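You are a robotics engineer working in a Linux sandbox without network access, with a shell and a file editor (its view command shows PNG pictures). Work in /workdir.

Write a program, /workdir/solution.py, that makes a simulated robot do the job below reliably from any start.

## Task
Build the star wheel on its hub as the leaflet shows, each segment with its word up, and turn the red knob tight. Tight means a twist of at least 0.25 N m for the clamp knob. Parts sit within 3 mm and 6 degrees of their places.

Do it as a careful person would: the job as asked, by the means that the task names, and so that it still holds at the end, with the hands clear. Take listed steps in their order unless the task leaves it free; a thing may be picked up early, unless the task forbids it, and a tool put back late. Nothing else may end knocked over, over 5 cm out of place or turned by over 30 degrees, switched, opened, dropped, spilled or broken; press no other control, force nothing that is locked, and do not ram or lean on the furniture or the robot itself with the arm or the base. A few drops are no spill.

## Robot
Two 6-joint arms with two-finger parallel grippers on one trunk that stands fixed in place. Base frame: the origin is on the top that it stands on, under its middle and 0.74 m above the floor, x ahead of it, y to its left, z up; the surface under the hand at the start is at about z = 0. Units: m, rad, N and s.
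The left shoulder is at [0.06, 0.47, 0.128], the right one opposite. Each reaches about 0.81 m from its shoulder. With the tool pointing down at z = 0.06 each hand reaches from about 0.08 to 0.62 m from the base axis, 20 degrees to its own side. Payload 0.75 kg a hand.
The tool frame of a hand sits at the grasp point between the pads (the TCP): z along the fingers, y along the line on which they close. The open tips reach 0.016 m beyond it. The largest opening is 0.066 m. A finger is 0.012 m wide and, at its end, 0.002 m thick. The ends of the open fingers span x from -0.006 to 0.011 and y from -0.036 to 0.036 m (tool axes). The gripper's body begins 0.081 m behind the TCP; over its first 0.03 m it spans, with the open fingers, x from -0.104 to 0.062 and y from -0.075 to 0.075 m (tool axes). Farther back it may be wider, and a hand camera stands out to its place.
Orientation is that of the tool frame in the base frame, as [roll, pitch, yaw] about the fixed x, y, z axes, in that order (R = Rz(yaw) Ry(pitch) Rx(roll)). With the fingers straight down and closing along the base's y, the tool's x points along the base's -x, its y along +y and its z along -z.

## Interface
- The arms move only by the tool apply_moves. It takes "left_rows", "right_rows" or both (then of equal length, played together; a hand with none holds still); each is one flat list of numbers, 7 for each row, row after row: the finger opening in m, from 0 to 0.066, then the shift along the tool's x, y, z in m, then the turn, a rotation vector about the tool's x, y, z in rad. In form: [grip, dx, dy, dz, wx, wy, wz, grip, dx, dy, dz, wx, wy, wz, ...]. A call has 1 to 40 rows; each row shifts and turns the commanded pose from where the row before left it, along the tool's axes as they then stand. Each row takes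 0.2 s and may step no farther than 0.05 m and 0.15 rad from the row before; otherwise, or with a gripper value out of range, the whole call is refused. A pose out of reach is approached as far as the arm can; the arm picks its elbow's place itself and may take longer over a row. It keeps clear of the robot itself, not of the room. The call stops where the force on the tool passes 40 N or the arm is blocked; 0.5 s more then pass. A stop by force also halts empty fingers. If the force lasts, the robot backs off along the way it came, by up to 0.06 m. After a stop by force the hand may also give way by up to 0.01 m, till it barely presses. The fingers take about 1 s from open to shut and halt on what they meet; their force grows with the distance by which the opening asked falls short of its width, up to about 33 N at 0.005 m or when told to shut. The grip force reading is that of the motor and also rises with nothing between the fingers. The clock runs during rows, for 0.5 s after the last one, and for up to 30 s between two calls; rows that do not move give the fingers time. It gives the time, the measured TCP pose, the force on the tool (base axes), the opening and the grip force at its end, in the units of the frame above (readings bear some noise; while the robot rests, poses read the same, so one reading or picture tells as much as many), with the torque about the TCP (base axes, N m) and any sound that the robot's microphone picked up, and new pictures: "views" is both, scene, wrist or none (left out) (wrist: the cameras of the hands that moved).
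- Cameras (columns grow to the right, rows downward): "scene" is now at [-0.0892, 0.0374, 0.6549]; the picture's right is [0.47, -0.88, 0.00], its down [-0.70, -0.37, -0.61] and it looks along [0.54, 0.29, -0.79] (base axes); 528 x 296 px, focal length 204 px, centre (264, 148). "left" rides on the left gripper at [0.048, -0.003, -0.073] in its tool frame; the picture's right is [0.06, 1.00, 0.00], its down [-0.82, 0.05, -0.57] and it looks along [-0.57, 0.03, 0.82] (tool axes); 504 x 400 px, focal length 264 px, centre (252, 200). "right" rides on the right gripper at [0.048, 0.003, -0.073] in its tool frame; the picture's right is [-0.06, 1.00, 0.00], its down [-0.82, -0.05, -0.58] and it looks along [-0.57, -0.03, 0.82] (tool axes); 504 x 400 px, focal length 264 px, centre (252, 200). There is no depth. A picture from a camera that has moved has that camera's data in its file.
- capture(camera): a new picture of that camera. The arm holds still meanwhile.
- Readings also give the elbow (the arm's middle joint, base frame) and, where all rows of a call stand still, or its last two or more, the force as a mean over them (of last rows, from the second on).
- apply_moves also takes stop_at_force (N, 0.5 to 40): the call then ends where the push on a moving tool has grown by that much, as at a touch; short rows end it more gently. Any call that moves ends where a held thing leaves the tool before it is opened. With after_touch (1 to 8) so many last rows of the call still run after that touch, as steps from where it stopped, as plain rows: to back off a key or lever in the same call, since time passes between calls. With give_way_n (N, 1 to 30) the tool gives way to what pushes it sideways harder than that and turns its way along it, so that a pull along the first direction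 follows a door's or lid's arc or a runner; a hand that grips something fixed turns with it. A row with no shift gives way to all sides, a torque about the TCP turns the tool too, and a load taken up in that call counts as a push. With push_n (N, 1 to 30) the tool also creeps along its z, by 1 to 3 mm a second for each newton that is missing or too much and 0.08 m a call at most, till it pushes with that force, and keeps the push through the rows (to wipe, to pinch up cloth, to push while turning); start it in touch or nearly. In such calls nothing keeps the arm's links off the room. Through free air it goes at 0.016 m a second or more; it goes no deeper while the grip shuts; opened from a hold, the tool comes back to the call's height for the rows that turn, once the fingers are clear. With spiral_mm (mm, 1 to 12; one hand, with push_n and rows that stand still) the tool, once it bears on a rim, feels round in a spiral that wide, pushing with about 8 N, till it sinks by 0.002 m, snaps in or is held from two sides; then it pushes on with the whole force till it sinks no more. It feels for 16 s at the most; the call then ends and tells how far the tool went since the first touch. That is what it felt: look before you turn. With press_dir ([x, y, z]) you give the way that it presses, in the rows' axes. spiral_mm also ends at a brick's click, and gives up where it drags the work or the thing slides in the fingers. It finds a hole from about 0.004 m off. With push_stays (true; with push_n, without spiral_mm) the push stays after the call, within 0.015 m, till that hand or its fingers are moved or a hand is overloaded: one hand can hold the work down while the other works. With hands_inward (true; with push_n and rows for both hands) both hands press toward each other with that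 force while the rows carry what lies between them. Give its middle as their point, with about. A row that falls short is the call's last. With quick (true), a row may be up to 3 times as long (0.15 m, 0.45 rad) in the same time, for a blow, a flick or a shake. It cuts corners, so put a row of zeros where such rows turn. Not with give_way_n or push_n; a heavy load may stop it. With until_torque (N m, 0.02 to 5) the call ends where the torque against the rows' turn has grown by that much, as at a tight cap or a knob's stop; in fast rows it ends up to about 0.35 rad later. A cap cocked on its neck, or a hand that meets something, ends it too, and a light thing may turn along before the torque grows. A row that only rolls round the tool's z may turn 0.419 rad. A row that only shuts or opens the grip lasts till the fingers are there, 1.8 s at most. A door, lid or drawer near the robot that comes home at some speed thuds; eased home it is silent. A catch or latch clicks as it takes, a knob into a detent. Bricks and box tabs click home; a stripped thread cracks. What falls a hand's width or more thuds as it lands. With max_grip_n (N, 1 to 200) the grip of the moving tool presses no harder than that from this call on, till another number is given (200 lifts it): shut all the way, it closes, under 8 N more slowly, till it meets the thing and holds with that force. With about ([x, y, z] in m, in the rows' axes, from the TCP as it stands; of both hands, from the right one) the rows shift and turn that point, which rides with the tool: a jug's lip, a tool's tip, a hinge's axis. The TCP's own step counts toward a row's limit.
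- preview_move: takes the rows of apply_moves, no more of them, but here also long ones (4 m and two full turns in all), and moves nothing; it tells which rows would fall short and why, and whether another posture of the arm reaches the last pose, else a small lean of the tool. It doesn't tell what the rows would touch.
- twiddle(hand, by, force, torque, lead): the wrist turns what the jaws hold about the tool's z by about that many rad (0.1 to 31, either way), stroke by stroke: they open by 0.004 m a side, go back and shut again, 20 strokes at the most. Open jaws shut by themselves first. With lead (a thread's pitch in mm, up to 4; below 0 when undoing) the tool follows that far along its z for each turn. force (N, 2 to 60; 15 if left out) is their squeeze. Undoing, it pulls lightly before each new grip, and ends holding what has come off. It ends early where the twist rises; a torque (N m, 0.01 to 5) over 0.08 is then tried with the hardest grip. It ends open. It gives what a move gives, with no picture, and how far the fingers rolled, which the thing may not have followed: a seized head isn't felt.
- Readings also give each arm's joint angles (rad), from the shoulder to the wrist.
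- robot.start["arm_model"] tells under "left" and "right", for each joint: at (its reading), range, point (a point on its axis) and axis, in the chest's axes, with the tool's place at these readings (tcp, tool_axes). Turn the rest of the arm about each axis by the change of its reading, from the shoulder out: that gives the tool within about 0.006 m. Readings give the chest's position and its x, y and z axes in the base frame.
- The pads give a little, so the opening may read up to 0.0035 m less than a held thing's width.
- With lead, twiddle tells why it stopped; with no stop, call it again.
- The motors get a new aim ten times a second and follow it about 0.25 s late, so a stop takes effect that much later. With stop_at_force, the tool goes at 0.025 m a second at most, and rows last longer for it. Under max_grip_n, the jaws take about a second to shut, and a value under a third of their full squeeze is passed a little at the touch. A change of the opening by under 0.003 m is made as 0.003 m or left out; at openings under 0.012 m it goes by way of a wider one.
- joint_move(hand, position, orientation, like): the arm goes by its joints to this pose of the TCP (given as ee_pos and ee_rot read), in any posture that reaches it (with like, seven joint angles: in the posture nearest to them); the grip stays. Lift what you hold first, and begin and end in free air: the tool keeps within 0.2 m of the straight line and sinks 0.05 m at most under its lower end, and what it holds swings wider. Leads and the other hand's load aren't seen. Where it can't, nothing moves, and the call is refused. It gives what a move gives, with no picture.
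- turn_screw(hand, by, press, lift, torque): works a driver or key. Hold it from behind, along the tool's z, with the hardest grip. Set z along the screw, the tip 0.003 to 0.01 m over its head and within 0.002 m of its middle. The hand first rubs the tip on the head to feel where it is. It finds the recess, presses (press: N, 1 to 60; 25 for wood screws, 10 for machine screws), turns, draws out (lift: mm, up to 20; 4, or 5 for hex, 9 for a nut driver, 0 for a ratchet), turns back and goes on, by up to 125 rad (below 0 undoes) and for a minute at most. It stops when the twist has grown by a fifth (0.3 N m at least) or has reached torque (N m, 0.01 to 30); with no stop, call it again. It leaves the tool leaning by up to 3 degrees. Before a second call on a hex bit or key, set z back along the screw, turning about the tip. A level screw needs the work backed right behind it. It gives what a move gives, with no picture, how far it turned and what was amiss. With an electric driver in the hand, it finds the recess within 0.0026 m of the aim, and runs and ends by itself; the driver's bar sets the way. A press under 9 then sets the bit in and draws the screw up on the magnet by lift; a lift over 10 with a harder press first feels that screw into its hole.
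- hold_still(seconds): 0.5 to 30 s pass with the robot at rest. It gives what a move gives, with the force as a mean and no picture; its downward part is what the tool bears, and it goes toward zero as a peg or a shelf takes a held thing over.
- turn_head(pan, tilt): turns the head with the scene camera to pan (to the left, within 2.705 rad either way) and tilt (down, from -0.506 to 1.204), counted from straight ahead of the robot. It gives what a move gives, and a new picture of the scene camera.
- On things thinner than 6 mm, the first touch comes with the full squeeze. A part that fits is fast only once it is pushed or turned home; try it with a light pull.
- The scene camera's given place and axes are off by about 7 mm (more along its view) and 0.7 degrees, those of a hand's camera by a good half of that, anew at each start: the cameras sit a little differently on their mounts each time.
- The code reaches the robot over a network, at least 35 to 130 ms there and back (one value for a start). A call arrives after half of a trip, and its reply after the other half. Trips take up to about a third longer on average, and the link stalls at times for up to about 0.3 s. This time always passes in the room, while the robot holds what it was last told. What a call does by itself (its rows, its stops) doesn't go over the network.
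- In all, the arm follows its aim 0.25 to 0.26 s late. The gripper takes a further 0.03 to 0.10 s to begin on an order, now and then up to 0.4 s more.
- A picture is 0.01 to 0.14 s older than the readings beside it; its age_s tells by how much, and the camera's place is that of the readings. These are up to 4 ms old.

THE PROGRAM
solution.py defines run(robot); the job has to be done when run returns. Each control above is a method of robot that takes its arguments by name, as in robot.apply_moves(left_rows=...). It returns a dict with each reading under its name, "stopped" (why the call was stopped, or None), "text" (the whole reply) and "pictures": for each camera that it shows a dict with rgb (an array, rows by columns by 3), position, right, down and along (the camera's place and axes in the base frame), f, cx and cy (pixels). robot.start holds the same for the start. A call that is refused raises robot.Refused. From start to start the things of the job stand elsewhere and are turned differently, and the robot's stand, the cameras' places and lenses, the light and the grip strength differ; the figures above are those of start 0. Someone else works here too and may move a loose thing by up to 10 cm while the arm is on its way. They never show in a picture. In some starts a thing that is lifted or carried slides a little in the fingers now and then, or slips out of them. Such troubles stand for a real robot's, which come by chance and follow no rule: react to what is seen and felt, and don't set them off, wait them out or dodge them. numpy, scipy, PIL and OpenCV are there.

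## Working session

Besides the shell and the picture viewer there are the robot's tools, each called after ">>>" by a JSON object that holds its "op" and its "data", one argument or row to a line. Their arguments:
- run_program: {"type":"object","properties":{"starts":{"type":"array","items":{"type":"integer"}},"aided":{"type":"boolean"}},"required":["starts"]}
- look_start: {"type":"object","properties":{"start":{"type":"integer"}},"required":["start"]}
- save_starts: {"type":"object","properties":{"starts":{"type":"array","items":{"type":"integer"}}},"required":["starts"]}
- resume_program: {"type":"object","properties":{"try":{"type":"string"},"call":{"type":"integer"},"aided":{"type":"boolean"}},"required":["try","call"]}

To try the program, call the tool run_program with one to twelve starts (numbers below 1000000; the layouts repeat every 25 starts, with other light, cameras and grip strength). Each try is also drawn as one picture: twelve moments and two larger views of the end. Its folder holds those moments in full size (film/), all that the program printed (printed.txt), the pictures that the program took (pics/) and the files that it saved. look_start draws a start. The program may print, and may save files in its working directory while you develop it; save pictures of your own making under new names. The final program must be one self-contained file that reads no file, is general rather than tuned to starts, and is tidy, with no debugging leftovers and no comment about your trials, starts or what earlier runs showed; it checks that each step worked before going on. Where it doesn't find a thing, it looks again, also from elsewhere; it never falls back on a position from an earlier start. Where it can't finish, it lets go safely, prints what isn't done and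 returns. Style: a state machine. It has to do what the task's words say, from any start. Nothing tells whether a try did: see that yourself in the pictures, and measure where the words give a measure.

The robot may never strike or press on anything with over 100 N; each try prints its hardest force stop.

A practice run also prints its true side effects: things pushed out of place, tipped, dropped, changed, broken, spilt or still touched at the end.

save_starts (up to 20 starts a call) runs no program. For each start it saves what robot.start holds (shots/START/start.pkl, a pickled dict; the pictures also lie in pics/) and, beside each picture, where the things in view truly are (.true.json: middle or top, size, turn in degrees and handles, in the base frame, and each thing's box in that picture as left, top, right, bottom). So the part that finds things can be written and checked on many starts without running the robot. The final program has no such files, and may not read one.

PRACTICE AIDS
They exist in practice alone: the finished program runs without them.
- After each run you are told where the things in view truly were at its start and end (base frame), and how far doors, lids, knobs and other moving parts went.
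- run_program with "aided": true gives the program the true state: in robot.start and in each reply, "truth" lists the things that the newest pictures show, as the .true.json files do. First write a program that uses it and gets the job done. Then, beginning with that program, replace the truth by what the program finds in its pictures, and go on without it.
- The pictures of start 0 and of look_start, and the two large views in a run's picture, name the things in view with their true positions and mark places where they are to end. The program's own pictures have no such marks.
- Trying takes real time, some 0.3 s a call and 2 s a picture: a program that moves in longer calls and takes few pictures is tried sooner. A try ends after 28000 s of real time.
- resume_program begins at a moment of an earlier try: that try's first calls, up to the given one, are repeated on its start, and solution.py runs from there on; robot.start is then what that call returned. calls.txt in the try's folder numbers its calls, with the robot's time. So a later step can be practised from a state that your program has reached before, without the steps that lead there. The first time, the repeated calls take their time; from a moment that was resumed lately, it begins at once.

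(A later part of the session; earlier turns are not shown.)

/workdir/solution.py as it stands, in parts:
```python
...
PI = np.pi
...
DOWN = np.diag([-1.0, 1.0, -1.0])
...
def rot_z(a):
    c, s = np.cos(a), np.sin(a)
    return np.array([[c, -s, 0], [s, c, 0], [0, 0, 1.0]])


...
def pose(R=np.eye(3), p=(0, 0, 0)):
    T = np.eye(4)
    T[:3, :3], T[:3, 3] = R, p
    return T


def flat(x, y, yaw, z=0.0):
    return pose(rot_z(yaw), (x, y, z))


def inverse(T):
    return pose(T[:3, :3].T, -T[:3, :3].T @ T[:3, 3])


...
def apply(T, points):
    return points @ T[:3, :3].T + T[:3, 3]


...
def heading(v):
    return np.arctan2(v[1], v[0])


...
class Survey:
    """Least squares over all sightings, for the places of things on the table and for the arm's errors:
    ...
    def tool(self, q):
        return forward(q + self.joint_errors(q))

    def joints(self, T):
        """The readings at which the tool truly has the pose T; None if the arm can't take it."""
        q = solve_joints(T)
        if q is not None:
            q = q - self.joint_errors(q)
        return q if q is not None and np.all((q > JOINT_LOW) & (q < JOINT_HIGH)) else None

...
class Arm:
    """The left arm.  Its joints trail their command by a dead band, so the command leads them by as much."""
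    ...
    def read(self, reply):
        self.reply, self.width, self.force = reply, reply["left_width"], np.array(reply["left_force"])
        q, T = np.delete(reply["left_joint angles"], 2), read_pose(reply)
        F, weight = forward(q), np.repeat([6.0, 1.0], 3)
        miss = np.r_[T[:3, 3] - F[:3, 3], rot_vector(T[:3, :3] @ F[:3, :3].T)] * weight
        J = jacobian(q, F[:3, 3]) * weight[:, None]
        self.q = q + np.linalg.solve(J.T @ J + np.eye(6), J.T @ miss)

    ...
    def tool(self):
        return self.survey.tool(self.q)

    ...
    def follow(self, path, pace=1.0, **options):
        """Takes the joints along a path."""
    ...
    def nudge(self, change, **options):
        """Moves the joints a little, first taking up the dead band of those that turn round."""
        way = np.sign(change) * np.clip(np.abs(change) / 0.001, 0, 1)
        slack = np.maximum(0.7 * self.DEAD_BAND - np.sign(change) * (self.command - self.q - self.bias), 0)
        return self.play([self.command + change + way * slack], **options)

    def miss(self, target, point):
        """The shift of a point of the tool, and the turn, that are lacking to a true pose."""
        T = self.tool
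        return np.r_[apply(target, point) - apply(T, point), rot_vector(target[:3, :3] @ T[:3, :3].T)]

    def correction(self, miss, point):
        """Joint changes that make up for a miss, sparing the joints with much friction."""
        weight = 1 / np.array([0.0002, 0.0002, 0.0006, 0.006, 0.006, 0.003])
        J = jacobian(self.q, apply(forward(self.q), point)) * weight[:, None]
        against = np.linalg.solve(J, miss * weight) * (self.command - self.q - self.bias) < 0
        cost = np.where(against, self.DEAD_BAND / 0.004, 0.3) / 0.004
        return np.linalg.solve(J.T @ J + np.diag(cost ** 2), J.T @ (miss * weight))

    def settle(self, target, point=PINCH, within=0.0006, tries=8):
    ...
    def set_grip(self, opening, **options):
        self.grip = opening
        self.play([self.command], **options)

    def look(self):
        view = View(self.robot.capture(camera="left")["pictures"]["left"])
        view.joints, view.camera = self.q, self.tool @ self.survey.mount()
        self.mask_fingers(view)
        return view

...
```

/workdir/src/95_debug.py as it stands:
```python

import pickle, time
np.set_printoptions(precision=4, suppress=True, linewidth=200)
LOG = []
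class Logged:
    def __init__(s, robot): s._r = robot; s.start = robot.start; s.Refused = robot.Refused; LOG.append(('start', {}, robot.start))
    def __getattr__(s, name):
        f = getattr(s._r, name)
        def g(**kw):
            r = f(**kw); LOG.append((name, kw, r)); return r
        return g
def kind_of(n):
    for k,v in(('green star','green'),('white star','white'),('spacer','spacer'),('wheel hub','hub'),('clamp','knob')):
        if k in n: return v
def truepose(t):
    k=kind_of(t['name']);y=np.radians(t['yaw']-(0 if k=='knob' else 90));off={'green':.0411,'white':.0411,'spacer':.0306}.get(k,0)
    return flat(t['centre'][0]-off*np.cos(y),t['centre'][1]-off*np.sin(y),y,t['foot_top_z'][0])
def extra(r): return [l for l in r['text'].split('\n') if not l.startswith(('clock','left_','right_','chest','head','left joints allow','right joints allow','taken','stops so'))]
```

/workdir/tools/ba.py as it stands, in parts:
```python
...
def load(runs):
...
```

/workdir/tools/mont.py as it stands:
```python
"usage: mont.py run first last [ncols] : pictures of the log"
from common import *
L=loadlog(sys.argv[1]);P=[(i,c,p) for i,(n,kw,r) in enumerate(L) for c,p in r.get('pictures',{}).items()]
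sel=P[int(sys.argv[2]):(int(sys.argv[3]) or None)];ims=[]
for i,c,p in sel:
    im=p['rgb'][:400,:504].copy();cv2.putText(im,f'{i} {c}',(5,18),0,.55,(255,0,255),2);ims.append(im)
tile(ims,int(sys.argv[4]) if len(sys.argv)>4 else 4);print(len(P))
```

View /workdir/runs/011_start16/film.png

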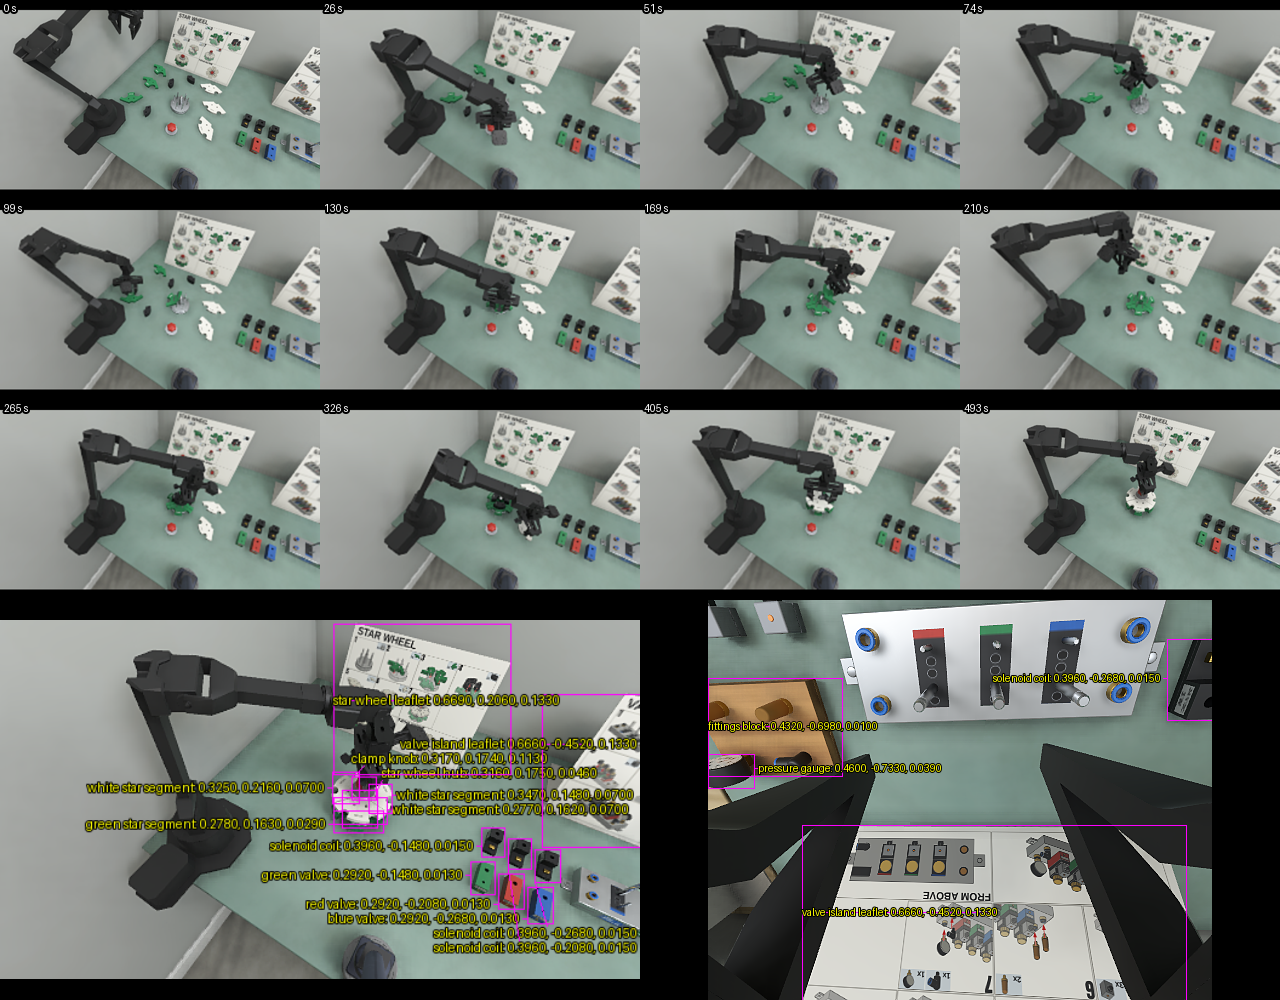

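```bash
cd /workdir && tail -3 runs/011_start16/calls.txt | cut -c1-200; python3 - <<'EOF'
import pickle,numpy as np
e,h,l,c,b=pickle.load(open('runs/011_start16/state.pkl','rb'))
open('exp/k16.py','w').write(f"""
def note(a,tag):
    r=a.reply;print(f"  {{tag}} t={{r['clock']}} knob={{(a.tool@LOAD)[:3,3].round(4)}} F={{r['left_force']}} Tq={{r['left_ft_torque']}} w={{r['left_width']}} gf={{r['left_grip_force']}} q5={{a.q[5]:.2f}}",*extra(r),[(kind_of(t['name']),t['centre'],t['yaw'],t['tilt']) for t in r.get('truth',[]) if kind_of(t['name']) in('knob','hub')])
LOAD=np.array({l.tolist()});HUB=np.array({h.tolist()})
def resume(robot):
    S=Survey();S.errors=np.array({e.tolist()});a=Arm(robot,S);a.command=np.array({c.tolist()});a.bias=np.array({b.tolist()});return S,a
""")
EOF
cat > exp/e9.py <<'EOF'
def run(robot):
    robot=Logged(robot)
    try:
        S,a=resume(robot);pt=LOAD[:3,3];yaw=heading((a.tool@LOAD)[:,0])
        target=lambda z:flat(*HUB[:2,3],yaw,z)@inverse(LOAD);height=lambda:apply(a.tool,pt)[2]
        z=height()
        for i in range(12):
            m=a.miss(target(height()-.0013),pt);a.nudge(a.correction(m,pt));note(a,'down')
            if a.force[2]>5: break
        a.look();print(LOG[-1][2].get('truth'))
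        for k in range(3):
            r=robot.twiddle(hand='left',by=6.28,force=20,torque=0.3,lead=1.5);a.read(r);note(a,'twiddle');print(r['text'])
            a.look();note(a,'');print([(kind_of(t['name']),t['centre'],t['yaw'],t['tilt']) for t in LOG[-1][2].get('truth',[]) if kind_of(t['name']) in('knob','hub')])
    finally:
        pickle.dump(LOG,open('log.pkl','wb'))
EOF
cat src/[1-7]*.py src/95_debug.py exp/k16.py exp/e9.py > solution.py
```

```text
402 491.0 s apply_moves
403 491.8 s apply_moves
404 492.6 s apply_moves
```

>>> {"op": "resume_program", "data": {
  "try": "011_start16",
  "call": 404,
  "aided": true
}}

```text
start 16: the program ran to its end; ended at 596 s after 19 calls; force stops 0; side effects: none; picture: runs/012_start16/film.png
truly, at the start (base frame, m): star wheel hub middle [0.315, 0.173, 0.046], turned -72.0 degrees; green star segment middle [0.225, 0.426, 0.007], turned 129.0 degrees; spacer block middle [0.509, 0.195, 0.014], turned -112.0 degrees; white star segment middle [0.261, 0.009, 0.006], turned -140.0 degrees; green star segment middle [0.371, 0.396, 0.007], turned -103.0 degrees; spacer block middle [0.424, 0.284, 0.014], turned 13.0 degrees; white star segment middle [0.392, 0.015, 0.006], turned -93.0 degrees; green star segment middle [0.489, 0.401, 0.007], turned -115.0 degrees; spacer block middle [0.195, 0.299, 0.014], turned 5.0 degrees; white star segment middle [0.507, 0.071, 0.006], turned -87.0 degrees; clamp knob middle [0.174, 0.148, 0.018], turned 6.0 degrees; solenoid coil middle [0.396, -0.268, 0.015], turned -90.0 degrees; valve island leaflet middle [0.666, -0.452, 0.133], turned -90.0 degrees; blue valve middle [0.292, -0.268, 0.013], turned -90.0 degrees; fittings block middle [0.432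, -0.698, 0.01], turned -90.0 degrees; pressure gauge middle [0.46, -0.733, 0.039], turned -90.0 degrees
truly, at the end (base frame, m): star wheel hub middle [0.312, 0.178, 0.046], turned -78.0 degrees; green star segment middle [0.272, 0.17, 0.029], turned -78.0 degrees; white star segment middle [0.325, 0.217, 0.07], turned 162.0 degrees; green star segment middle [0.325, 0.217, 0.029], turned 161.0 degrees; white star segment middle [0.272, 0.17, 0.07], turned -78.0 degrees; white star segment middle [0.339, 0.148, 0.07], turned 42.0 degrees; clamp knob middle [0.312, 0.178, 0.099], turned -72.0 degrees; solenoid coil middle [0.396, -0.268, 0.015], turned -90.0 degrees; valve island leaflet middle [0.666, -0.452, 0.133], turned -90.0 degrees; blue valve middle [0.292, -0.268, 0.013], turned -90.0 degrees; fittings block middle [0.432, -0.698, 0.01], turned -90.0 degrees; pressure gauge middle [0.46, -0.733, 0.039], turned -90.0 degrees; solenoid coil middle [0.396, -0.208, 0.015], turned -90.0 degrees; green valve middle [0.292, -0.148, 0.013], turned -90.0 degrees; red valve middle [0.292, -0.208, 0.013], turned -90.0 degrees; star wheel leaflet middle [0.669, 0.206, 0.133], turned -90.0 degrees
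.8
left_ee_pos: [0.31, 0.1741, 0.1162]
left_ee_rot: [-3.065, 0.026, 2.382]
left_force: [1.5, -0.6, -1.2]
left_mean force: [1.12, -1.55, -0.82]
left_ft_torque: [-0.07, -0.04, -0.01]
left_width: 0.0611
left_grip_force: 0.0
left_joint angles: [0.831, 0.133, 0.0, 1.785, 0.082, 1.194, 0.04]
left_elbow: [0.1271, 0.397, 0.417]
right_ee_pos: [0.3942, -0.4704, 0.202]
right_ee_rot: [3.138, -0.019, -3.14]
right_force: [0.9, 0.4, -0.3]
right_mean force: [0.17, 0.01, 0.06]
right_ft_torque: [-0.02, -0.02, 0.0]
right_width: 0.0659
right_grip_force: 0.1
right_joint angles: [-0.002, -0.066, 0.0, 1.735, 0.003, 1.492, -0.005]
right_elbow: [0.1001, -0.4697, 0.4309]
chest position: [-0.0, 0.0001, 0.1279]
chest axes: [[1.0, 0.0, 0.0], [0.0, 1.0, 0.0], [0.0, 0.0, 1.0]]
head pan, tilt: [0.541, 0.956]
fingers rolled: 6.283
strokes: 4
   t=563.8 knob=[0.3141 0.1845 0.0753] F=[1.5, -0.6, -1.2] Tq=[-0.07, -0.04, -0.01] w=0.0611 gf=0.0 q5=0.04 fingers rolled: 6.283 strokes: 4 [('hub', [0.314, 0.177, 0.046], -74.0, 0), ('knob', [0.314, 0.177, 0.1], -73.0, 0)]
[('hub', [0.314, 0.177, 0.046], -74.0, 0), ('knob', [0.314, 0.177, 0.1], -73.0, 0)]
  twiddle t=595.7 knob=[0.3128 0.1856 0.0706] F=[-0.8, 1.3, -0.8] Tq=[0.0, -0.01, 0.06] w=0.0611 gf=0.1 q5=0.06 fingers rolled: 6.283 strokes: 4 [('hub', [0.312, 0.178, 0.046], -78.0, 0), ('knob', [0.312, 0.178, 0.099], -72.0, 0)]
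clock: 595.7
left_ee_pos: [0.3087, 0.1755, 0.1116]
left_ee_rot: [-3.062, 0.028, 2.407]
left_force: [-0.8, 1.3, -0.8]
left_mean force: [-1.6, 1.12, -1.14]
left_ft_torque: [0.0, -0.01, 0.06]
left_width: 0.0611
left_grip_force: 0.1
left_joint angles: [0.831, 0.131, 0.0, 1.806, 0.084, 1.171, 0.063]
left_elbow: [0.126, 0.398, 0.418]
right_ee_pos: [0.3942, -0.4704, 0.202]
right_ee_rot: [3.138, -0.019, -3.14]
right_force: [0.6, 0.9, 0.0]
right_mean force: [-0.03, 0.2, -0.03]
right_ft_torque: [-0.02, 0.01, 0.02]
right_width: 0.0659
right_grip_force: 0.0
right_joint angles: [-0.002, -0.066, 0.0, 1.735, 0.003, 1.492, -0.005]
right_elbow: [0.1001, -0.4697, 0.4309]
chest position: [-0.0, 0.0001, 0.1279]
chest axes: [[1.0, 0.0, 0.0], [0.0, 1.0, 0.0], [0.0, 0.0, 1.0]]
head pan, tilt: [0.541, 0.956]
fingers rolled: 6.283
strokes: 4
   t=595.7 knob=[0.3128 0.1856 0.0706] F=[-0.8, 1.3, -0.8] Tq=[0.0, -0.01, 0.06] w=0.0611 gf=0.1 q5=0.06 fingers rolled: 6.283 strokes: 4 [('hub', [0.312, 0.178, 0.046], -78.0, 0), ('knob', [0.312, 0.178, 0.099], -72.0, 0)]
[('hub', [0.312, 0.178, 0.046], -78.0, 0), ('knob', [0.312, 0.178, 0.099], -72.0, 0)]
```

```bash
cd /workdir && grep 't=' runs/012_start16/printed.txt | cut -c1-250; grep -o "{'name': 'clamp knob'[^}]*}" runs/012_start16/printed.txt; python3 tools/mont.py 012 0 0 3
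```

```text
  down t=493.4 knob=[0.3188 0.1821 0.0965] F=[1.1, -3.2, 0.4] Tq=[-0.01, 0.06, 0.04] w=0.0659 gf=0.0 q5=-0.01 [('hub', [0.316, 0.175, 0.046], -72.0, 0), ('knob', [0.316, 0.175, 0.103], -77.0, 0)]
  down t=494.3 knob=[0.3187 0.1826 0.0961] F=[1.1, -0.5, 1.0] Tq=[0.03, -0.05, 0.03] w=0.0659 gf=0.1 q5=-0.01 [('hub', [0.316, 0.175, 0.046], -72.0, 0), ('knob', [0.316, 0.175, 0.103], -77.0, 0)]
  down t=495.1 knob=[0.3163 0.1847 0.0941] F=[-1.2, 1.3, 0.6] Tq=[-0.06, 0.0, 0.0] w=0.0659 gf=0.1 q5=-0.01 [('hub', [0.316, 0.175, 0.046], -72.0, 0), ('knob', [0.316, 0.175, 0.103], -77.0, 0)]
  down t=495.9 knob=[0.3186 0.1834 0.0936] F=[-0.5, 0.7, 0.7] Tq=[-0.02, 0.05, -0.02] w=0.0659 gf=0.0 q5=-0.01 [('hub', [0.316, 0.175, 0.046], -72.0, 0), ('knob', [0.316, 0.175, 0.103], -77.0, 0)]
  down t=496.7 knob=[0.3193 0.1826 0.0923] F=[-0.8, 0.1, 0.2] Tq=[0.03, 0.02, -0.06] w=0.0659 gf=0.1 q5=-0.00 [('hub', [0.316, 0.175, 0.046], -72.0, 0), ('knob', [0.316, 0.175, 0.103], -77.0, 0)]
  down t=497.5 knob=[0.3191 0.1823 0.0907] F=[0.1, -0.8, 1.5] Tq=[0.05, 0.03, -0.03] w=0.0659 gf=0.1 q5=-0.00 [('hub', [0.316, 0.175, 0.046], -72.0, 0), ('knob', [0.316, 0.175, 0.103], -77.0, 0)]
  down t=498.3 knob=[0.3188 0.1825 0.0903] F=[-0.2, -0.5, 0.3] Tq=[0.03, -0.02, 0.04] w=0.0659 gf=0.0 q5=-0.01 [('hub', [0.316, 0.175, 0.046], -72.0, 0), ('knob', [0.316, 0.175, 0.103], -77.0, 0)]
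  down t=499.1 knob=[0.3185 0.1829 0.0894] F=[1.3, -0.3, 1.7] Tq=[0.02, 0.01, 0.04] w=0.0659 gf=0.0 q5=-0.01 [('hub', [0.316, 0.175, 0.046], -72.0, 0), ('knob', [0.316, 0.175, 0.103], -77.0, 0)]
  down t=499.9 knob=[0.3182 0.1829 0.0869] F=[-0.6, 1.4, 1.2] Tq=[-0.01, 0.03, 0.01] w=0.0659 gf=0.1 q5=-0.01 [('hub', [0.316, 0.175, 0.046], -72.0, 0), ('knob', [0.316, 0.175, 0.103], -77.0, 0)]
  down t=500.8 knob=[0.3197 0.1831 0.0865] F=[-0.8, 0.1, 0.6] Tq=[0.06, 0.04, 0.01] w=0.0659 gf=0.0 q5=-0.01 [('hub', [0.316, 0.175, 0.046], -72.0, 0), ('knob', [0.316, 0.175, 0.103], -77.0, 0)]
  down t=501.6 knob=[0.3191 0.1831 0.0846] F=[1.5, -0.7, 0.6] Tq=[0.05, 0.03, -0.1] w=0.0659 gf=0.2 q5=-0.00 [('hub', [0.316, 0.175, 0.046], -72.0, 0), ('knob', [0.316, 0.175, 0.103], -77.0, 0)]
  down t=502.5 knob=[0.3183 0.1832 0.0828] F=[0.5, -0.5, 1.3] Tq=[0.03, 0.05, -0.05] w=0.0659 gf=0.0 q5=-0.00 [('hub', [0.316, 0.175, 0.046], -72.0, 0), ('knob', [0.316, 0.175, 0.103], -77.0, 0)]
  twiddle t=533.1 knob=[0.3165 0.184  0.0801] F=[-0.2, 0.3, 0.3] Tq=[0.02, 0.0, 0.01] w=0.0611 gf=0.1 q5=0.02 fingers rolled: 6.283 strokes: 4 [('hub', [0.316, 0.176, 0.046], -72.0, 0), ('knob', [0.316, 0.176, 0.102], -74.0, 0)]
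   t=533.1 knob=[0.3165 0.184  0.0801] F=[-0.2, 0.3, 0.3] Tq=[0.02, 0.0, 0.01] w=0.0611 gf=0.1 q5=0.02 fingers rolled: 6.283 strokes: 4 [('hub', [0.316, 0.176, 0.046], -72.0, 0), ('knob', [0.316, 0.176, 0.102], -74.0, 0)]
  twiddle t=563.8 knob=[0.3141 0.1845 0.0753] F=[1.5, -0.6, -1.2] Tq=[-0.07, -0.04, -0.01] w=0.0611 gf=0.0 q5=0.04 fingers rolled: 6.283 strokes: 4 [('hub', [0.314, 0.177, 0.046], -74.0, 0), ('knob', [0.314, 0.177, 0.1], -73.0, 0)]
   t=563.8 knob=[0.3141 0.1845 0.0753] F=[1.5, -0.6, -1.2] Tq=[-0.07, -0.04, -0.01] w=0.0611 gf=0.0 q5=0.04 fingers rolled: 6.283 strokes: 4 [('hub', [0.314, 0.177, 0.046], -74.0, 0), ('knob', [0.314, 0.177, 0.1], -73.0, 0)]
  twiddle t=595.7 knob=[0.3128 0.1856 0.0706] F=[-0.8, 1.3, -0.8] Tq=[0.0, -0.01, 0.06] w=0.0611 gf=0.1 q5=0.06 fingers rolled: 6.283 strokes: 4 [('hub', [0.312, 0.178, 0.046], -78.0, 0), ('knob', [0.312, 0.178, 0.099], -72.0, 0)]
   t=595.7 knob=[0.3128 0.1856 0.0706] F=[-0.8, 1.3, -0.8] Tq=[0.0, -0.01, 0.06] w=0.0611 gf=0.1 q5=0.06 fingers rolled: 6.283 strokes: 4 [('hub', [0.312, 0.178, 0.046], -78.0, 0), ('knob', [0.312, 0.178, 0.099], -72.0, 0)]
{'name': 'clamp knob', 'centre': [0.316, 0.175, 0.103], 'size': [0.058, 0.058, 0.036], 'yaw': -77.0, 'tilt': 0, 'foot_top_z': [0.085, 0.121]}
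4
```

View /workdir/view/a.png

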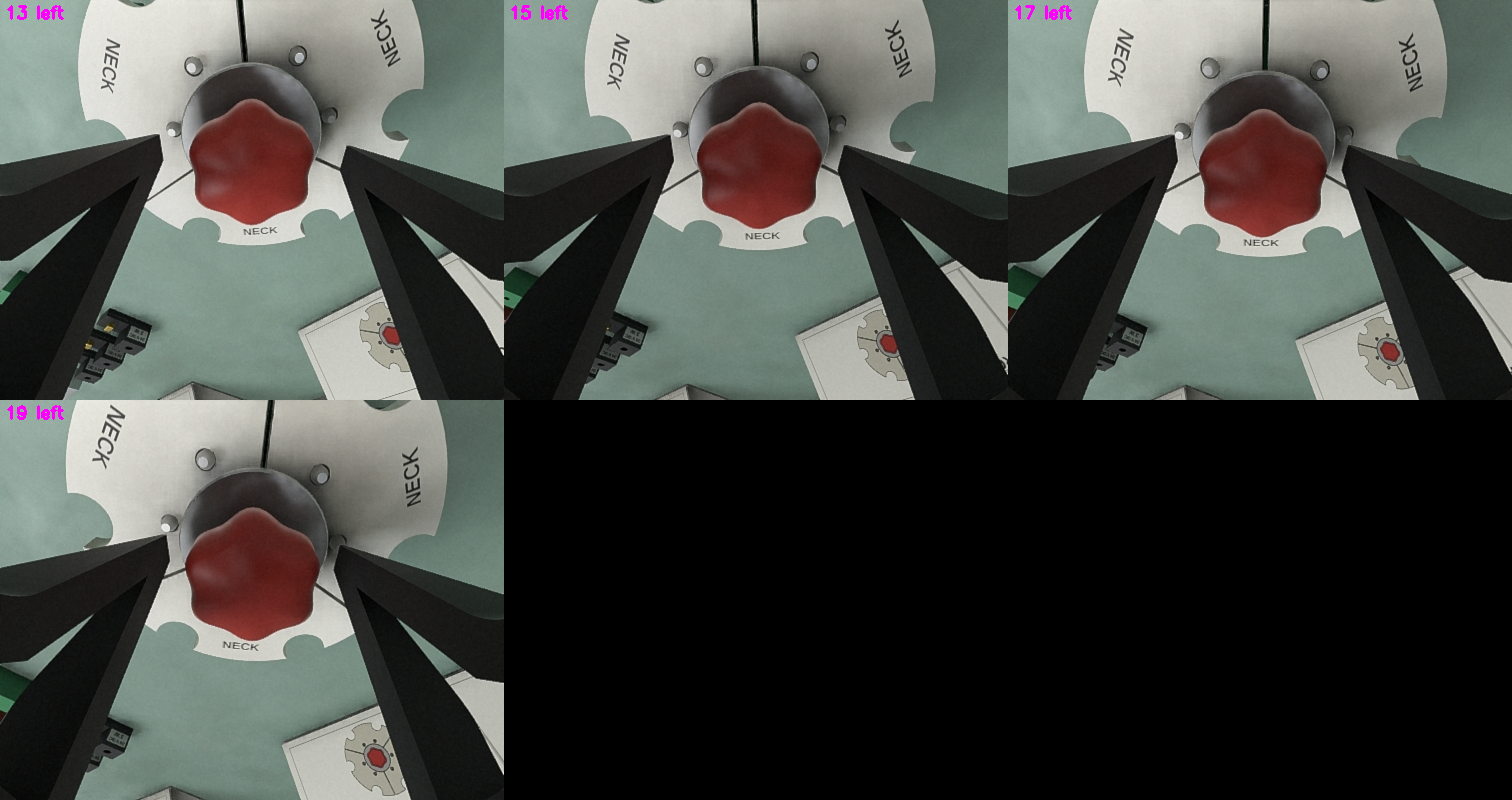

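```bash
cd /workdir && cat > exp/e9.py <<'EOF'
def tr():
    return [(kind_of(t['name']),t['centre'],t['yaw'],t['tilt']) for t in LOG[-1][2].get('truth',[]) if kind_of(t['name']) in('knob','hub')]
def run(robot):
    robot=Logged(robot)
    try:
        S,a=resume(robot);a.grip=0.;pt=LOAD[:3,3];yaw=heading((a.tool@LOAD)[:,0])
        target=lambda z:flat(*HUB[:2,3],yaw,z)@inverse(LOAD);height=lambda:apply(a.tool,pt)[2]
        for i in range(14):
            m=a.miss(target(height()-.0013),pt);a.nudge(a.correction(m,pt));note(a,'down')
            if a.force[2]>4: break
        z=.085;axis=np.array([0,0,pt[2]])
        for k in range(10):
            a.set_grip(.054)
            n=int((2.75-a.q[5])/(PI/3));q=a.q.copy();q[5]+=n*PI/3
            T=pose(rot_z(heading(S.tool(q)[:,0])-PI)@DOWN,np.r_[HUB[:2,3],z+pt[2]])
            a.follow([S.joints(T)]);a.settle(T,axis);note(a,'ready')
            a.set_grip(0.);note(a,'shut')
            turn=5*PI/3;rows=[0.,0,0,.0015*turn/2/PI/38,0,0,turn/38]*38;q0=a.q[5]
            a.read(robot.apply_moves(left_rows=rows,until_torque=.3));note(a,'turned');stopped=a.reply['stopped']
            a.command=a.command-np.array([0,0,0,0,0,q0-a.q[5]])
            z-=.0015*(q0-a.q[5])/2/PI
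            a.look();print(z,tr())
            if stopped: break
    finally:
        pickle.dump(LOG,open('log.pkl','wb'))
EOF
cat src/[1-7]*.py src/95_debug.py exp/k16.py exp/e9.py > solution.py
```

```text
(no output)
```

>>> {"op": "resume_program", "data": {
  "try": "011_start16",
  "call": 404,
  "aided": true
}}

```text
start 16: the program ran to its end; ended at 728 s after 108 calls; force stops 0; side effects: sw knob is still touched; picture: runs/013_start16/film.png
truly, at the start (base frame, m): star wheel hub middle [0.315, 0.173, 0.046], turned -72.0 degrees; green star segment middle [0.225, 0.426, 0.007], turned 129.0 degrees; spacer block middle [0.509, 0.195, 0.014], turned -112.0 degrees; white star segment middle [0.261, 0.009, 0.006], turned -140.0 degrees; green star segment middle [0.371, 0.396, 0.007], turned -103.0 degrees; spacer block middle [0.424, 0.284, 0.014], turned 13.0 degrees; white star segment middle [0.392, 0.015, 0.006], turned -93.0 degrees; green star segment middle [0.489, 0.401, 0.007], turned -115.0 degrees; spacer block middle [0.195, 0.299, 0.014], turned 5.0 degrees; white star segment middle [0.507, 0.071, 0.006], turned -87.0 degrees; clamp knob middle [0.174, 0.148, 0.018], turned 6.0 degrees; solenoid coil middle [0.396, -0.268, 0.015], turned -90.0 degrees; valve island leaflet middle [0.666, -0.452, 0.133], turned -90.0 degrees; blue valve middle [0.292, -0.268, 0.013], turned -90.0 degrees; fittings block middle [0.432, -0.698, 0.01], turned -90.0 degrees; pressure gauge middle [0.46, -0.733, 0.039], turned -90.0 degrees
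truly, at the end (base frame, m): star wheel hub middle [0.313, 0.175, 0.046], turned -166.0 degrees; green star segment middle [0.304, 0.214, 0.029], turned -166.0 degrees; white star segment middle [0.353, 0.163, 0.07], turned 75.0 degrees; white star segment middle [0.303, 0.214, 0.07], turned -166.0 degrees; green star segment middle [0.284, 0.146, 0.029], turned -46.0 degrees; white star segment middle [0.284, 0.146, 0.07], turned -45.0 degrees; clamp knob middle [0.313, 0.175, 0.094], turned 179.0 degrees; solenoid coil middle [0.396, -0.268, 0.015], turned -90.0 degrees; valve island leaflet middle [0.666, -0.452, 0.133], turned -90.0 degrees; blue valve middle [0.292, -0.268, 0.013], turned -90.0 degrees; fittings block middle [0.432, -0.698, 0.01], turned -90.0 degrees; pressure gauge middle [0.46, -0.733, 0.039], turned -90.0 degrees; solenoid coil middle [0.396, -0.208, 0.015], turned -90.0 degrees; green valve middle [0.292, -0.148, 0.013], turned -90.0 degrees; red valve middle [0.292, -0.208, 0.013], turned -90.0 degrees; solenoid coil middle [0.396, -0.148, 0.015], turned -90.0 degrees
.02, 0.26, -0.07] w=0.0397 gf=32.8 q5=2.20 [('hub', [0.317, 0.175, 0.046], 57.0, 0), ('knob', [0.317, 0.175, 0.097], -67.0, 0)]
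  turned t=656.8 knob=[0.317  0.1808 0.0764] F=[1.4, -1.7, -0.2] Tq=[-0.32, 0.08, 0.11] w=0.0397 gf=32.8 q5=-3.02 [('hub', [0.315, 0.174, 0.046], 50.0, 0), ('knob', [0.315, 0.174, 0.095], -6.0, 0)]
0.07629264829858991 [('hub', [0.315, 0.174, 0.046], 50.0, 0), ('knob', [0.315, 0.174, 0.095], -6.0, 0)]
  ready t=667.7 knob=[0.3183 0.1817 0.0762] F=[0.2, 0.8, 1.4] Tq=[0.01, 0.04, -0.05] w=0.0538 gf=0.1 q5=2.21 [('hub', [0.315, 0.174, 0.046], 50.0, 0), ('knob', [0.315, 0.174, 0.095], -6.0, 0)]
  shut t=669.4 knob=[0.3171 0.1815 0.0759] F=[-0.3, 1.4, 1.8] Tq=[-0.08, -0.05, -0.02] w=0.0397 gf=33.1 q5=2.21 [('hub', [0.316, 0.173, 0.046], 51.0, 0), ('knob', [0.316, 0.173, 0.095], -6.0, 0)]
  turned t=677.6 knob=[0.3182 0.1833 0.0747] F=[-0.1, 2.3, 1.3] Tq=[-0.4, 0.06, 0.09] w=0.0397 gf=32.3 q5=-3.00 [('hub', [0.317, 0.176, 0.046], 46.0, 0), ('knob', [0.317, 0.175, 0.094], 56.0, 0)]
0.07504761534627032 [('hub', [0.317, 0.176, 0.046], 46.0, 0), ('knob', [0.317, 0.175, 0.094], 56.0, 0)]
  ready t=691.0 knob=[0.3183 0.1817 0.0752] F=[2.2, -1.0, 0.4] Tq=[0.02, 0.07, 0.0] w=0.0536 gf=0.1 q5=2.22 [('hub', [0.317, 0.176, 0.046], 46.0, 0), ('knob', [0.317, 0.176, 0.094], 56.0, 0)]
  shut t=692.8 knob=[0.3189 0.1828 0.0752] F=[1.5, -2.2, 1.5] Tq=[0.02, 0.3, -0.1] w=0.0397 gf=32.5 q5=2.22 [('hub', [0.317, 0.176, 0.046], 46.0, 0), ('knob', [0.317, 0.176, 0.094], 56.0, 0)]
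  turned t=702.5 knob=[0.3214 0.1844 0.075 ] F=[0.3, -0.6, 2.0] Tq=[0.04, 0.0, 0.25] w=0.0395 gf=32.5 q5=-3.00 [('hub', [0.32, 0.177, 0.046], 133.0, 0), ('knob', [0.32, 0.177, 0.094], 118.0, 0)]
0.07380200204014206 [('hub', [0.32, 0.177, 0.046], 133.0, 0), ('knob', [0.32, 0.177, 0.094], 118.0, 0)]
  ready t=718.4 knob=[0.3172 0.1814 0.0734] F=[-1.0, -0.3, -1.8] Tq=[-0.04, -0.02, 0.06] w=0.0534 gf=0.0 q5=2.23 [('hub', [0.32, 0.177, 0.046], 133.0, 0), ('knob', [0.32, 0.177, 0.094], 118.0, 0)]
  shut t=719.6 knob=[0.3185 0.1812 0.0747] F=[-0.5, 0.4, -0.4] Tq=[-0.1, -0.03, 0.04] w=0.039 gf=33.0 q5=2.23 [('hub', [0.318, 0.178, 0.046], 133.0, 0), ('knob', [0.318, 0.178, 0.094], 118.0, 0)]
  turned t=727.8 knob=[0.3179 0.1796 0.0748] F=[0.9, -1.1, -1.3] Tq=[-0.1, 0.0, 0.13] w=0.039 gf=32.9 q5=-2.99 [('hub', [0.313, 0.175, 0.046], -166.0, 0), ('knob', [0.313, 0.175, 0.094], 179.0, 0)]
0.07255530873504798 [('hub', [0.313, 0.175, 0.046], -166.0, 0), ('knob', [0.313, 0.175, 0.094], 179.0, 0)]
```

```bash
cd /workdir && sed 's/\[(.hub.*//;' runs/013*/printed.txt | cut -c1-220; grep '^0' runs/013*/printed.txt
```

```text
  down t=493.6 knob=[0.3188 0.1827 0.0951] F=[0.6, -2.6, -1.5] Tq=[-0.05, 0.01, 0.04] w=0.04 gf=32.9 q5=-0.01 
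  down t=494.5 knob=[0.3185 0.1834 0.0938] F=[2.7, -1.5, -0.9] Tq=[0.04, 0.04, -0.01] w=0.04 gf=33.2 q5=-0.01 
  down t=495.3 knob=[0.3186 0.1832 0.0921] F=[1.3, -1.1, -0.6] Tq=[0.02, 0.07, -0.04] w=0.04 gf=32.6 q5=-0.01 
  down t=496.1 knob=[0.3184 0.183  0.0917] F=[-0.2, 0.0, 0.5] Tq=[0.07, 0.0, -0.02] w=0.04 gf=33.1 q5=-0.01 
  down t=496.9 knob=[0.3183 0.1831 0.0914] F=[-0.8, 0.7, 1.5] Tq=[0.09, 0.04, -0.02] w=0.04 gf=33.1 q5=-0.01 
  down t=497.7 knob=[0.3178 0.184  0.0877] F=[-0.8, 1.9, -2.1] Tq=[-0.07, -0.02, 0.01] w=0.04 gf=32.4 q5=-0.00 
  down t=498.5 knob=[0.3175 0.1833 0.0862] F=[0.7, 0.2, -0.4] Tq=[0.05, 0.04, 0.0] w=0.04 gf=32.6 q5=-0.00 
  down t=499.3 knob=[0.3178 0.1829 0.0852] F=[-2.0, 2.5, 1.5] Tq=[-0.05, -0.03, -0.01] w=0.04 gf=33.5 q5=-0.00 
  down t=500.1 knob=[0.3179 0.1827 0.0853] F=[-1.9, 2.2, 9.8] Tq=[0.22, 0.25, 0.02] w=0.04 gf=33.0 q5=-0.00 
  ready t=507.6 knob=[0.3182 0.182  0.0855] F=[1.3, -2.1, -1.0] Tq=[-0.05, 0.0, 0.06] w=0.0541 gf=0.1 q5=2.09 
  shut t=508.6 knob=[0.3184 0.1821 0.0855] F=[1.9, -2.2, 0.6] Tq=[0.11, -0.23, 0.06] w=0.04 gf=32.8 q5=2.09 
  turned t=516.8 knob=[0.3185 0.183  0.0847] F=[0.8, -0.3, 0.3] Tq=[-0.23, 0.35, 0.1] w=0.04 gf=33.5 q5=-3.05 left hand out of reach, approached as far as the arm can: row 38 (row 38: joint 6 at its end (1 is at the shou
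0.08377308810627675 
  ready t=532.6 knob=[0.3174 0.1817 0.0845] F=[-1.1, 0.8, -0.3] Tq=[0.04, 0.0, 0.02] w=0.0541 gf=0.1 q5=2.18 
  shut t=534.1 knob=[0.3179 0.1816 0.0845] F=[-1.0, 1.0, 1.1] Tq=[0.01, -0.11, 0.06] w=0.04 gf=32.9 q5=2.17 
  turned t=542.3 knob=[0.3156 0.1802 0.0835] F=[-2.3, -0.3, -0.9] Tq=[0.02, -0.23, 0.08] w=0.04 gf=32.8 q5=-3.05 
0.08252604340127191 
  ready t=558.1 knob=[0.3178 0.1824 0.0828] F=[0.5, -0.2, 0.4] Tq=[-0.04, -0.05, 0.0] w=0.0541 gf=0.0 q5=2.17 
  shut t=559.6 knob=[0.3157 0.1829 0.0829] F=[-0.6, -0.8, 0.4] Tq=[-0.16, -0.04, 0.0] w=0.0398 gf=32.7 q5=2.17 
  turned t=567.8 knob=[0.3196 0.1861 0.0825] F=[1.2, 1.1, -0.1] Tq=[-0.11, -0.05, 0.1] w=0.0398 gf=32.5 q5=-3.05 
0.08127954725206303 
  ready t=578.8 knob=[0.318  0.1821 0.0812] F=[-2.0, 1.1, -1.1] Tq=[-0.02, 0.03, 0.01] w=0.0539 gf=0.1 q5=2.19 
  shut t=579.8 knob=[0.3192 0.1821 0.0816] F=[-2.9, 2.2, -0.2] Tq=[0.07, -0.25, 0.05] w=0.0395 gf=33.2 q5=2.19 
  turned t=588.1 knob=[0.3208 0.1816 0.0806] F=[0.7, -1.0, -1.0] Tq=[-0.19, 0.03, 0.06] w=0.0395 gf=33.1 q5=-3.04 
0.0800316143339424 
  ready t=600.0 knob=[0.3181 0.1816 0.08  ] F=[-2.3, 1.4, -0.6] Tq=[0.04, -0.03, 0.04] w=0.0534 gf=0.1 q5=2.18 
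  shut t=601.8 knob=[0.3175 0.1805 0.0803] F=[-2.5, 2.5, 1.2] Tq=[0.04, 0.24, 0.02] w=0.0395 gf=32.8 q5=2.18 
  turned t=610.0 knob=[0.3194 0.1799 0.079 ] F=[-0.2, -1.0, 0.4] Tq=[-0.36, 0.13, 0.07] w=0.0395 gf=32.7 q5=-3.04 
0.07878515842647708 
  ready t=620.9 knob=[0.3177 0.182  0.0788] F=[-0.5, 0.2, -0.9] Tq=[-0.01, -0.01, -0.03] w=0.0534 gf=0.1 q5=2.19 
  shut t=622.8 knob=[0.3174 0.1818 0.0791] F=[-1.6, 0.6, -1.1] Tq=[-0.01, 0.11, -0.03] w=0.0398 gf=33.0 q5=2.19 
  turned t=631.0 knob=[0.3196 0.1826 0.0786] F=[-0.8, 0.5, -1.3] Tq=[-0.08, 0.17, 0.07] w=0.0398 gf=33.0 q5=-3.03 
0.07753840422486137 
  ready t=646.9 knob=[0.318  0.1822 0.0779] F=[1.0, -1.0, -0.2] Tq=[0.04, -0.02, -0.06] w=0.0538 gf=0.0 q5=2.20 
  shut t=648.6 knob=[0.3182 0.1819 0.0779] F=[2.1, -2.1, 1.4] Tq=[-0.02, 0.26, -0.07] w=0.0397 gf=32.8 q5=2.20 
  turned t=656.8 knob=[0.317  0.1808 0.0764] F=[1.4, -1.7, -0.2] Tq=[-0.32, 0.08, 0.11] w=0.0397 gf=32.8 q5=-3.02 
0.07629264829858991 
  ready t=667.7 knob=[0.3183 0.1817 0.0762] F=[0.2, 0.8, 1.4] Tq=[0.01, 0.04, -0.05] w=0.0538 gf=0.1 q5=2.21 
  shut t=669.4 knob=[0.3171 0.1815 0.0759] F=[-0.3, 1.4, 1.8] Tq=[-0.08, -0.05, -0.02] w=0.0397 gf=33.1 q5=2.21 
  turned t=677.6 knob=[0.3182 0.1833 0.0747] F=[-0.1, 2.3, 1.3] Tq=[-0.4, 0.06, 0.09] w=0.0397 gf=32.3 q5=-3.00 
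0.07504761534627032 
  ready t=691.0 knob=[0.3183 0.1817 0.0752] F=[2.2, -1.0, 0.4] Tq=[0.02, 0.07, 0.0] w=0.0536 gf=0.1 q5=2.22 
  shut t=692.8 knob=[0.3189 0.1828 0.0752] F=[1.5, -2.2, 1.5] Tq=[0.02, 0.3, -0.1] w=0.0397 gf=32.5 q5=2.22 
  turned t=702.5 knob=[0.3214 0.1844 0.075 ] F=[0.3, -0.6, 2.0] Tq=[0.04, 0.0, 0.25] w=0.0395 gf=32.5 q5=-3.00 
0.07380200204014206 
  ready t=718.4 knob=[0.3172 0.1814 0.0734] F=[-1.0, -0.3, -1.8] Tq=[-0.04, -0.02, 0.06] w=0.0534 gf=0.0 q5=2.23 
  shut t=719.6 knob=[0.3185 0.1812 0.0747] F=[-0.5, 0.4, -0.4] Tq=[-0.1, -0.03, 0.04] w=0.039 gf=33.0 q5=2.23 
  turned t=727.8 knob=[0.3179 0.1796 0.0748] F=[0.9, -1.1, -1.3] Tq=[-0.1, 0.0, 0.13] w=0.039 gf=32.9 q5=-2.99 
0.07255530873504798 
0.08377308810627675 [('hub', [0.317, 0.176, 0.046], -88.0, 0), ('knob', [0.317, 0.175, 0.102], -12.0, 0)]
0.08252604340127191 [('hub', [0.312, 0.174, 0.046], -98.0, 0), ('knob', [0.313, 0.174, 0.101], 48.0, 0)]
0.08127954725206303 [('hub', [0.32, 0.178, 0.047], -112.0, 1), ('knob', [0.32, 0.177, 0.1], 110.0, 1)]
0.0800316143339424 [('hub', [0.316, 0.177, 0.046], -143.0, 0), ('knob', [0.316, 0.177, 0.098], 171.0, 0)]
0.07878515842647708 [('hub', [0.315, 0.175, 0.046], -158.0, 0), ('knob', [0.315, 0.175, 0.097], -128.0, 0)]
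0.07753840422486137 [('hub', [0.318, 0.175, 0.046], 56.0, 0), ('knob', [0.318, 0.175, 0.097], -67.0, 0)]
0.07629264829858991 [('hub', [0.315, 0.174, 0.046], 50.0, 0), ('knob', [0.315, 0.174, 0.095], -6.0, 0)]
0.07504761534627032 [('hub', [0.317, 0.176, 0.046], 46.0, 0), ('knob', [0.317, 0.175, 0.094], 56.0, 0)]
0.07380200204014206 [('hub', [0.32, 0.177, 0.046], 133.0, 0), ('knob', [0.32, 0.177, 0.094], 118.0, 0)]
0.07255530873504798 [('hub', [0.313, 0.175, 0.046], -166.0, 0), ('knob', [0.313, 0.175, 0.094], 179.0, 0)]
```

```bash
cd /workdir && cat > exp/e9.py <<'EOF'
def tr():
    return [(kind_of(t['name']),t['centre'],t['yaw'],t['tilt']) for t in LOG[-1][2].get('truth',[]) if kind_of(t['name']) in('knob','hub')]
def run(robot):
    robot=Logged(robot)
    try:
        S,a=resume(robot);a.grip=0.;pt=LOAD[:3,3];yaw=heading((a.tool@LOAD)[:,0])
        target=lambda z:flat(*HUB[:2,3],yaw,z)@inverse(LOAD);height=lambda:apply(a.tool,pt)[2]
        for i in range(14):
            m=a.miss(target(height()-.0013),pt);a.nudge(a.correction(m,pt))
            if a.force[2]>4: break
        z=.085;axis=np.array([0,0,pt[2]]);stops=0
        for k in range(10):
            a.set_grip(.054)
            n=int((2.8-a.q[5])/(PI/3));q=a.q.copy();q[5]+=n*PI/3
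            T=pose(rot_z(heading(S.tool(q)[:,0])-PI)@DOWN,np.r_[HUB[:2,3],z+pt[2]])
            a.follow([S.joints(T)]);note(a,'came');a.settle(T,axis);note(a,'ready')
            a.set_grip(0.);note(a,'shut')
            push=12 if k<5 else 25
            a.read(robot.apply_moves(left_rows=[0.,0,0,0,0,0,0]*4,push_n=push,push_stays=True));note(a,'pushed')
            turn=4*PI/3 if k==0 else 5*PI/3;rows=[0.,0,0,0,0,0,turn/38]*38;q0=a.q[5]
            a.read(robot.apply_moves(left_rows=rows,until_torque=.45,push_n=push));note(a,'turned');stopped=a.reply['stopped']
            a.command=a.q+a.bias
            z-=.0015*(q0-a.q[5])/2/PI
            a.look();print(z,tr())
            stops+=bool(stopped)
            if stops==2: break
    finally:
        pickle.dump(LOG,open('log.pkl','wb'))
EOF
cat src/[1-7]*.py src/95_debug.py exp/k16.py exp/e9.py > solution.py
```

```text
(no output)
```

>>> {"op": "resume_program", "data": {
  "try": "011_start16",
  "call": 404,
  "aided": true
}}

```text
start 16: the program ran to its end; ended at 737 s after 133 calls; force stops 0; side effects: sw neck1 is still touched; sw neck2 is still touched; picture: runs/014_start16/film.png
truly, at the start (base frame, m): star wheel hub middle [0.315, 0.173, 0.046], turned -72.0 degrees; green star segment middle [0.225, 0.426, 0.007], turned 129.0 degrees; spacer block middle [0.509, 0.195, 0.014], turned -112.0 degrees; white star segment middle [0.261, 0.009, 0.006], turned -140.0 degrees; green star segment middle [0.371, 0.396, 0.007], turned -103.0 degrees; spacer block middle [0.424, 0.284, 0.014], turned 13.0 degrees; white star segment middle [0.392, 0.015, 0.006], turned -93.0 degrees; green star segment middle [0.489, 0.401, 0.007], turned -115.0 degrees; spacer block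 middle [0.195, 0.299, 0.014], turned 5.0 degrees; white star segment middle [0.507, 0.071, 0.006], turned -87.0 degrees; clamp knob middle [0.174, 0.148, 0.018], turned 6.0 degrees; solenoid coil middle [0.396, -0.268, 0.015], turned -90.0 degrees; valve island leaflet middle [0.666, -0.452, 0.133], turned -90.0 degrees; blue valve middle [0.292, -0.268, 0.013], turned -90.0 degrees; fittings block middle [0.432, -0.698, 0.01], turned -90.0 degrees; pressure gauge middle [0.46, -0.733, 0.039], turned -90.0 degrees
truly, at the end (base frame, m): star wheel hub middle [0.331, 0.203, 0.046], turned -77.0 degrees; green star segment middle [0.291, 0.193, 0.029], turned -77.0 degrees; white star segment middle [0.342, 0.242, 0.07], turned 164.0 degrees; white star segment middle [0.291, 0.194, 0.073], turned -78.0 degrees; green star segment middle [0.358, 0.172, 0.029], turned 42.0 degrees; white star segment middle [0.359, 0.173, 0.07], turned 45.0 degrees; clamp knob middle [0.331, 0.203, 0.097], turned 19.0 degrees; solenoid coil middle [0.396, -0.268, 0.015], turned -90.0 degrees; valve island leaflet middle [0.666, -0.452, 0.133], turned -90.0 degrees; blue valve middle [0.292, -0.268, 0.013], turned -90.0 degrees; fittings block middle [0.432, -0.698, 0.01], turned -90.0 degrees; pressure gauge middle [0.46, -0.733, 0.039], turned -90.0 degrees; green valve middle [0.292, -0.148, 0.013], turned -90.0 degrees; solenoid coil middle [0.396, -0.208, 0.015], turned -90.0 degrees; solenoid coil middle [0.396, -0.148, 0.015], turned -90.0 degrees; red valve middle [0.292, -0.208, 0.013], turned -90.0 degrees
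0.52, 1.06, 0.04] w=0.0376 gf=32.2 q5=-3.04 [('hub', [0.323, 0.168, 0.046], -97.0, 0), ('knob', [0.323, 0.168, 0.096], 42.0, 0)]
0.07529218522741438 [('hub', [0.323, 0.168, 0.046], -97.0, 0), ('knob', [0.323, 0.168, 0.096], 42.0, 0)]
  came t=705.7 knob=[0.313  0.1803 0.0611] F=[1.3, -3.8, 0.7] Tq=[-0.02, -0.02, -0.14] w=0.0538 gf=0.7 q5=2.17 [('hub', [0.326, 0.194, 0.046], -84.0, 0), ('knob', [0.326, 0.194, 0.097], -34.0, 0)]
  ready t=712.2 knob=[0.3149 0.1892 0.0687] F=[-0.2, -0.6, 0.5] Tq=[-0.02, -0.06, -0.01] w=0.0536 gf=0.1 q5=2.18 [('hub', [0.325, 0.195, 0.046], -85.0, 0), ('knob', [0.325, 0.195, 0.097], -34.0, 0)]
  shut t=713.4 knob=[0.315  0.1891 0.0684] F=[2.1, -1.2, 6.0] Tq=[0.09, 0.04, -0.05] w=0.0323 gf=33.2 q5=2.18 [('hub', [0.318, 0.197, 0.046], -86.0, 0), ('knob', [0.318, 0.197, 0.097], -36.0, 0)]
  pushed t=714.8 knob=[0.3139 0.1797 0.0644] F=[-4.0, -4.7, 21.7] Tq=[0.6, -0.5, -0.02] w=0.0222 gf=19.3 q5=2.18 [('hub', [0.319, 0.198, 0.046], -86.0, 0), ('knob', [0.319, 0.198, 0.097], -28.0, 0)]
  turned t=715.4 knob=[0.3102 0.1822 0.055 ] F=[-1.2, 0.5, -2.5] Tq=[0.0, -0.06, -0.01] w=0.0 gf=24.4 q5=2.18 stopped in row 1 (left hand): the held thing left the tool; the commanded pose is now the measured one [('hub', [0.32, 0.209, 0.046], -88.0, 0), ('knob', [0.32, 0.209, 0.097], -34.0, 0)]
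0.0752914382815027 [('hub', [0.32, 0.209, 0.046], -88.0, 0), ('knob', [0.32, 0.209, 0.097], -34.0, 0)]
  came t=718.0 knob=[0.3178 0.1811 0.0785] F=[-0.7, -0.6, -2.7] Tq=[-0.04, -0.07, 0.02] w=0.0534 gf=0.1 q5=2.17 [('hub', [0.33, 0.203, 0.046], -77.0, 0), ('knob', [0.33, 0.203, 0.097], -24.0, 0)]
  ready t=724.4 knob=[0.3174 0.1827 0.0753] F=[-1.1, 1.5, 0.3] Tq=[0.0, -0.05, 0.0] w=0.0534 gf=0.0 q5=2.16 [('hub', [0.33, 0.203, 0.046], -77.0, 0), ('knob', [0.33, 0.203, 0.097], -24.0, 0)]
  shut t=725.8 knob=[0.3183 0.1835 0.0754] F=[-0.3, 0.9, 0.0] Tq=[-0.08, -0.02, -0.02] w=0.0 gf=18.7 q5=2.17 [('hub', [0.33, 0.203, 0.046], -77.0, 0), ('knob', [0.33, 0.203, 0.097], -24.0, 0)]
  pushed t=727.2 knob=[0.3197 0.1765 0.0578] F=[-1.1, -2.7, 3.7] Tq=[0.11, -0.03, 0.02] w=0.0 gf=19.3 q5=2.16 [('hub', [0.33, 0.203, 0.046], -77.0, 0), ('knob', [0.33, 0.203, 0.097], -24.0, 0)]
  turned t=736.6 knob=[0.3131 0.1642 0.0518] F=[-6.9, 1.1, 27.9] Tq=[0.13, 0.22, 0.02] w=0.0 gf=18.7 q5=-3.06 [('hub', [0.331, 0.203, 0.046], -77.0, 0), ('knob', [0.331, 0.203, 0.097], 19.0, 0)]
0.07404518578152695 [('hub', [0.331, 0.203, 0.046], -77.0, 0), ('knob', [0.331, 0.203, 0.097], 19.0, 0)]
```

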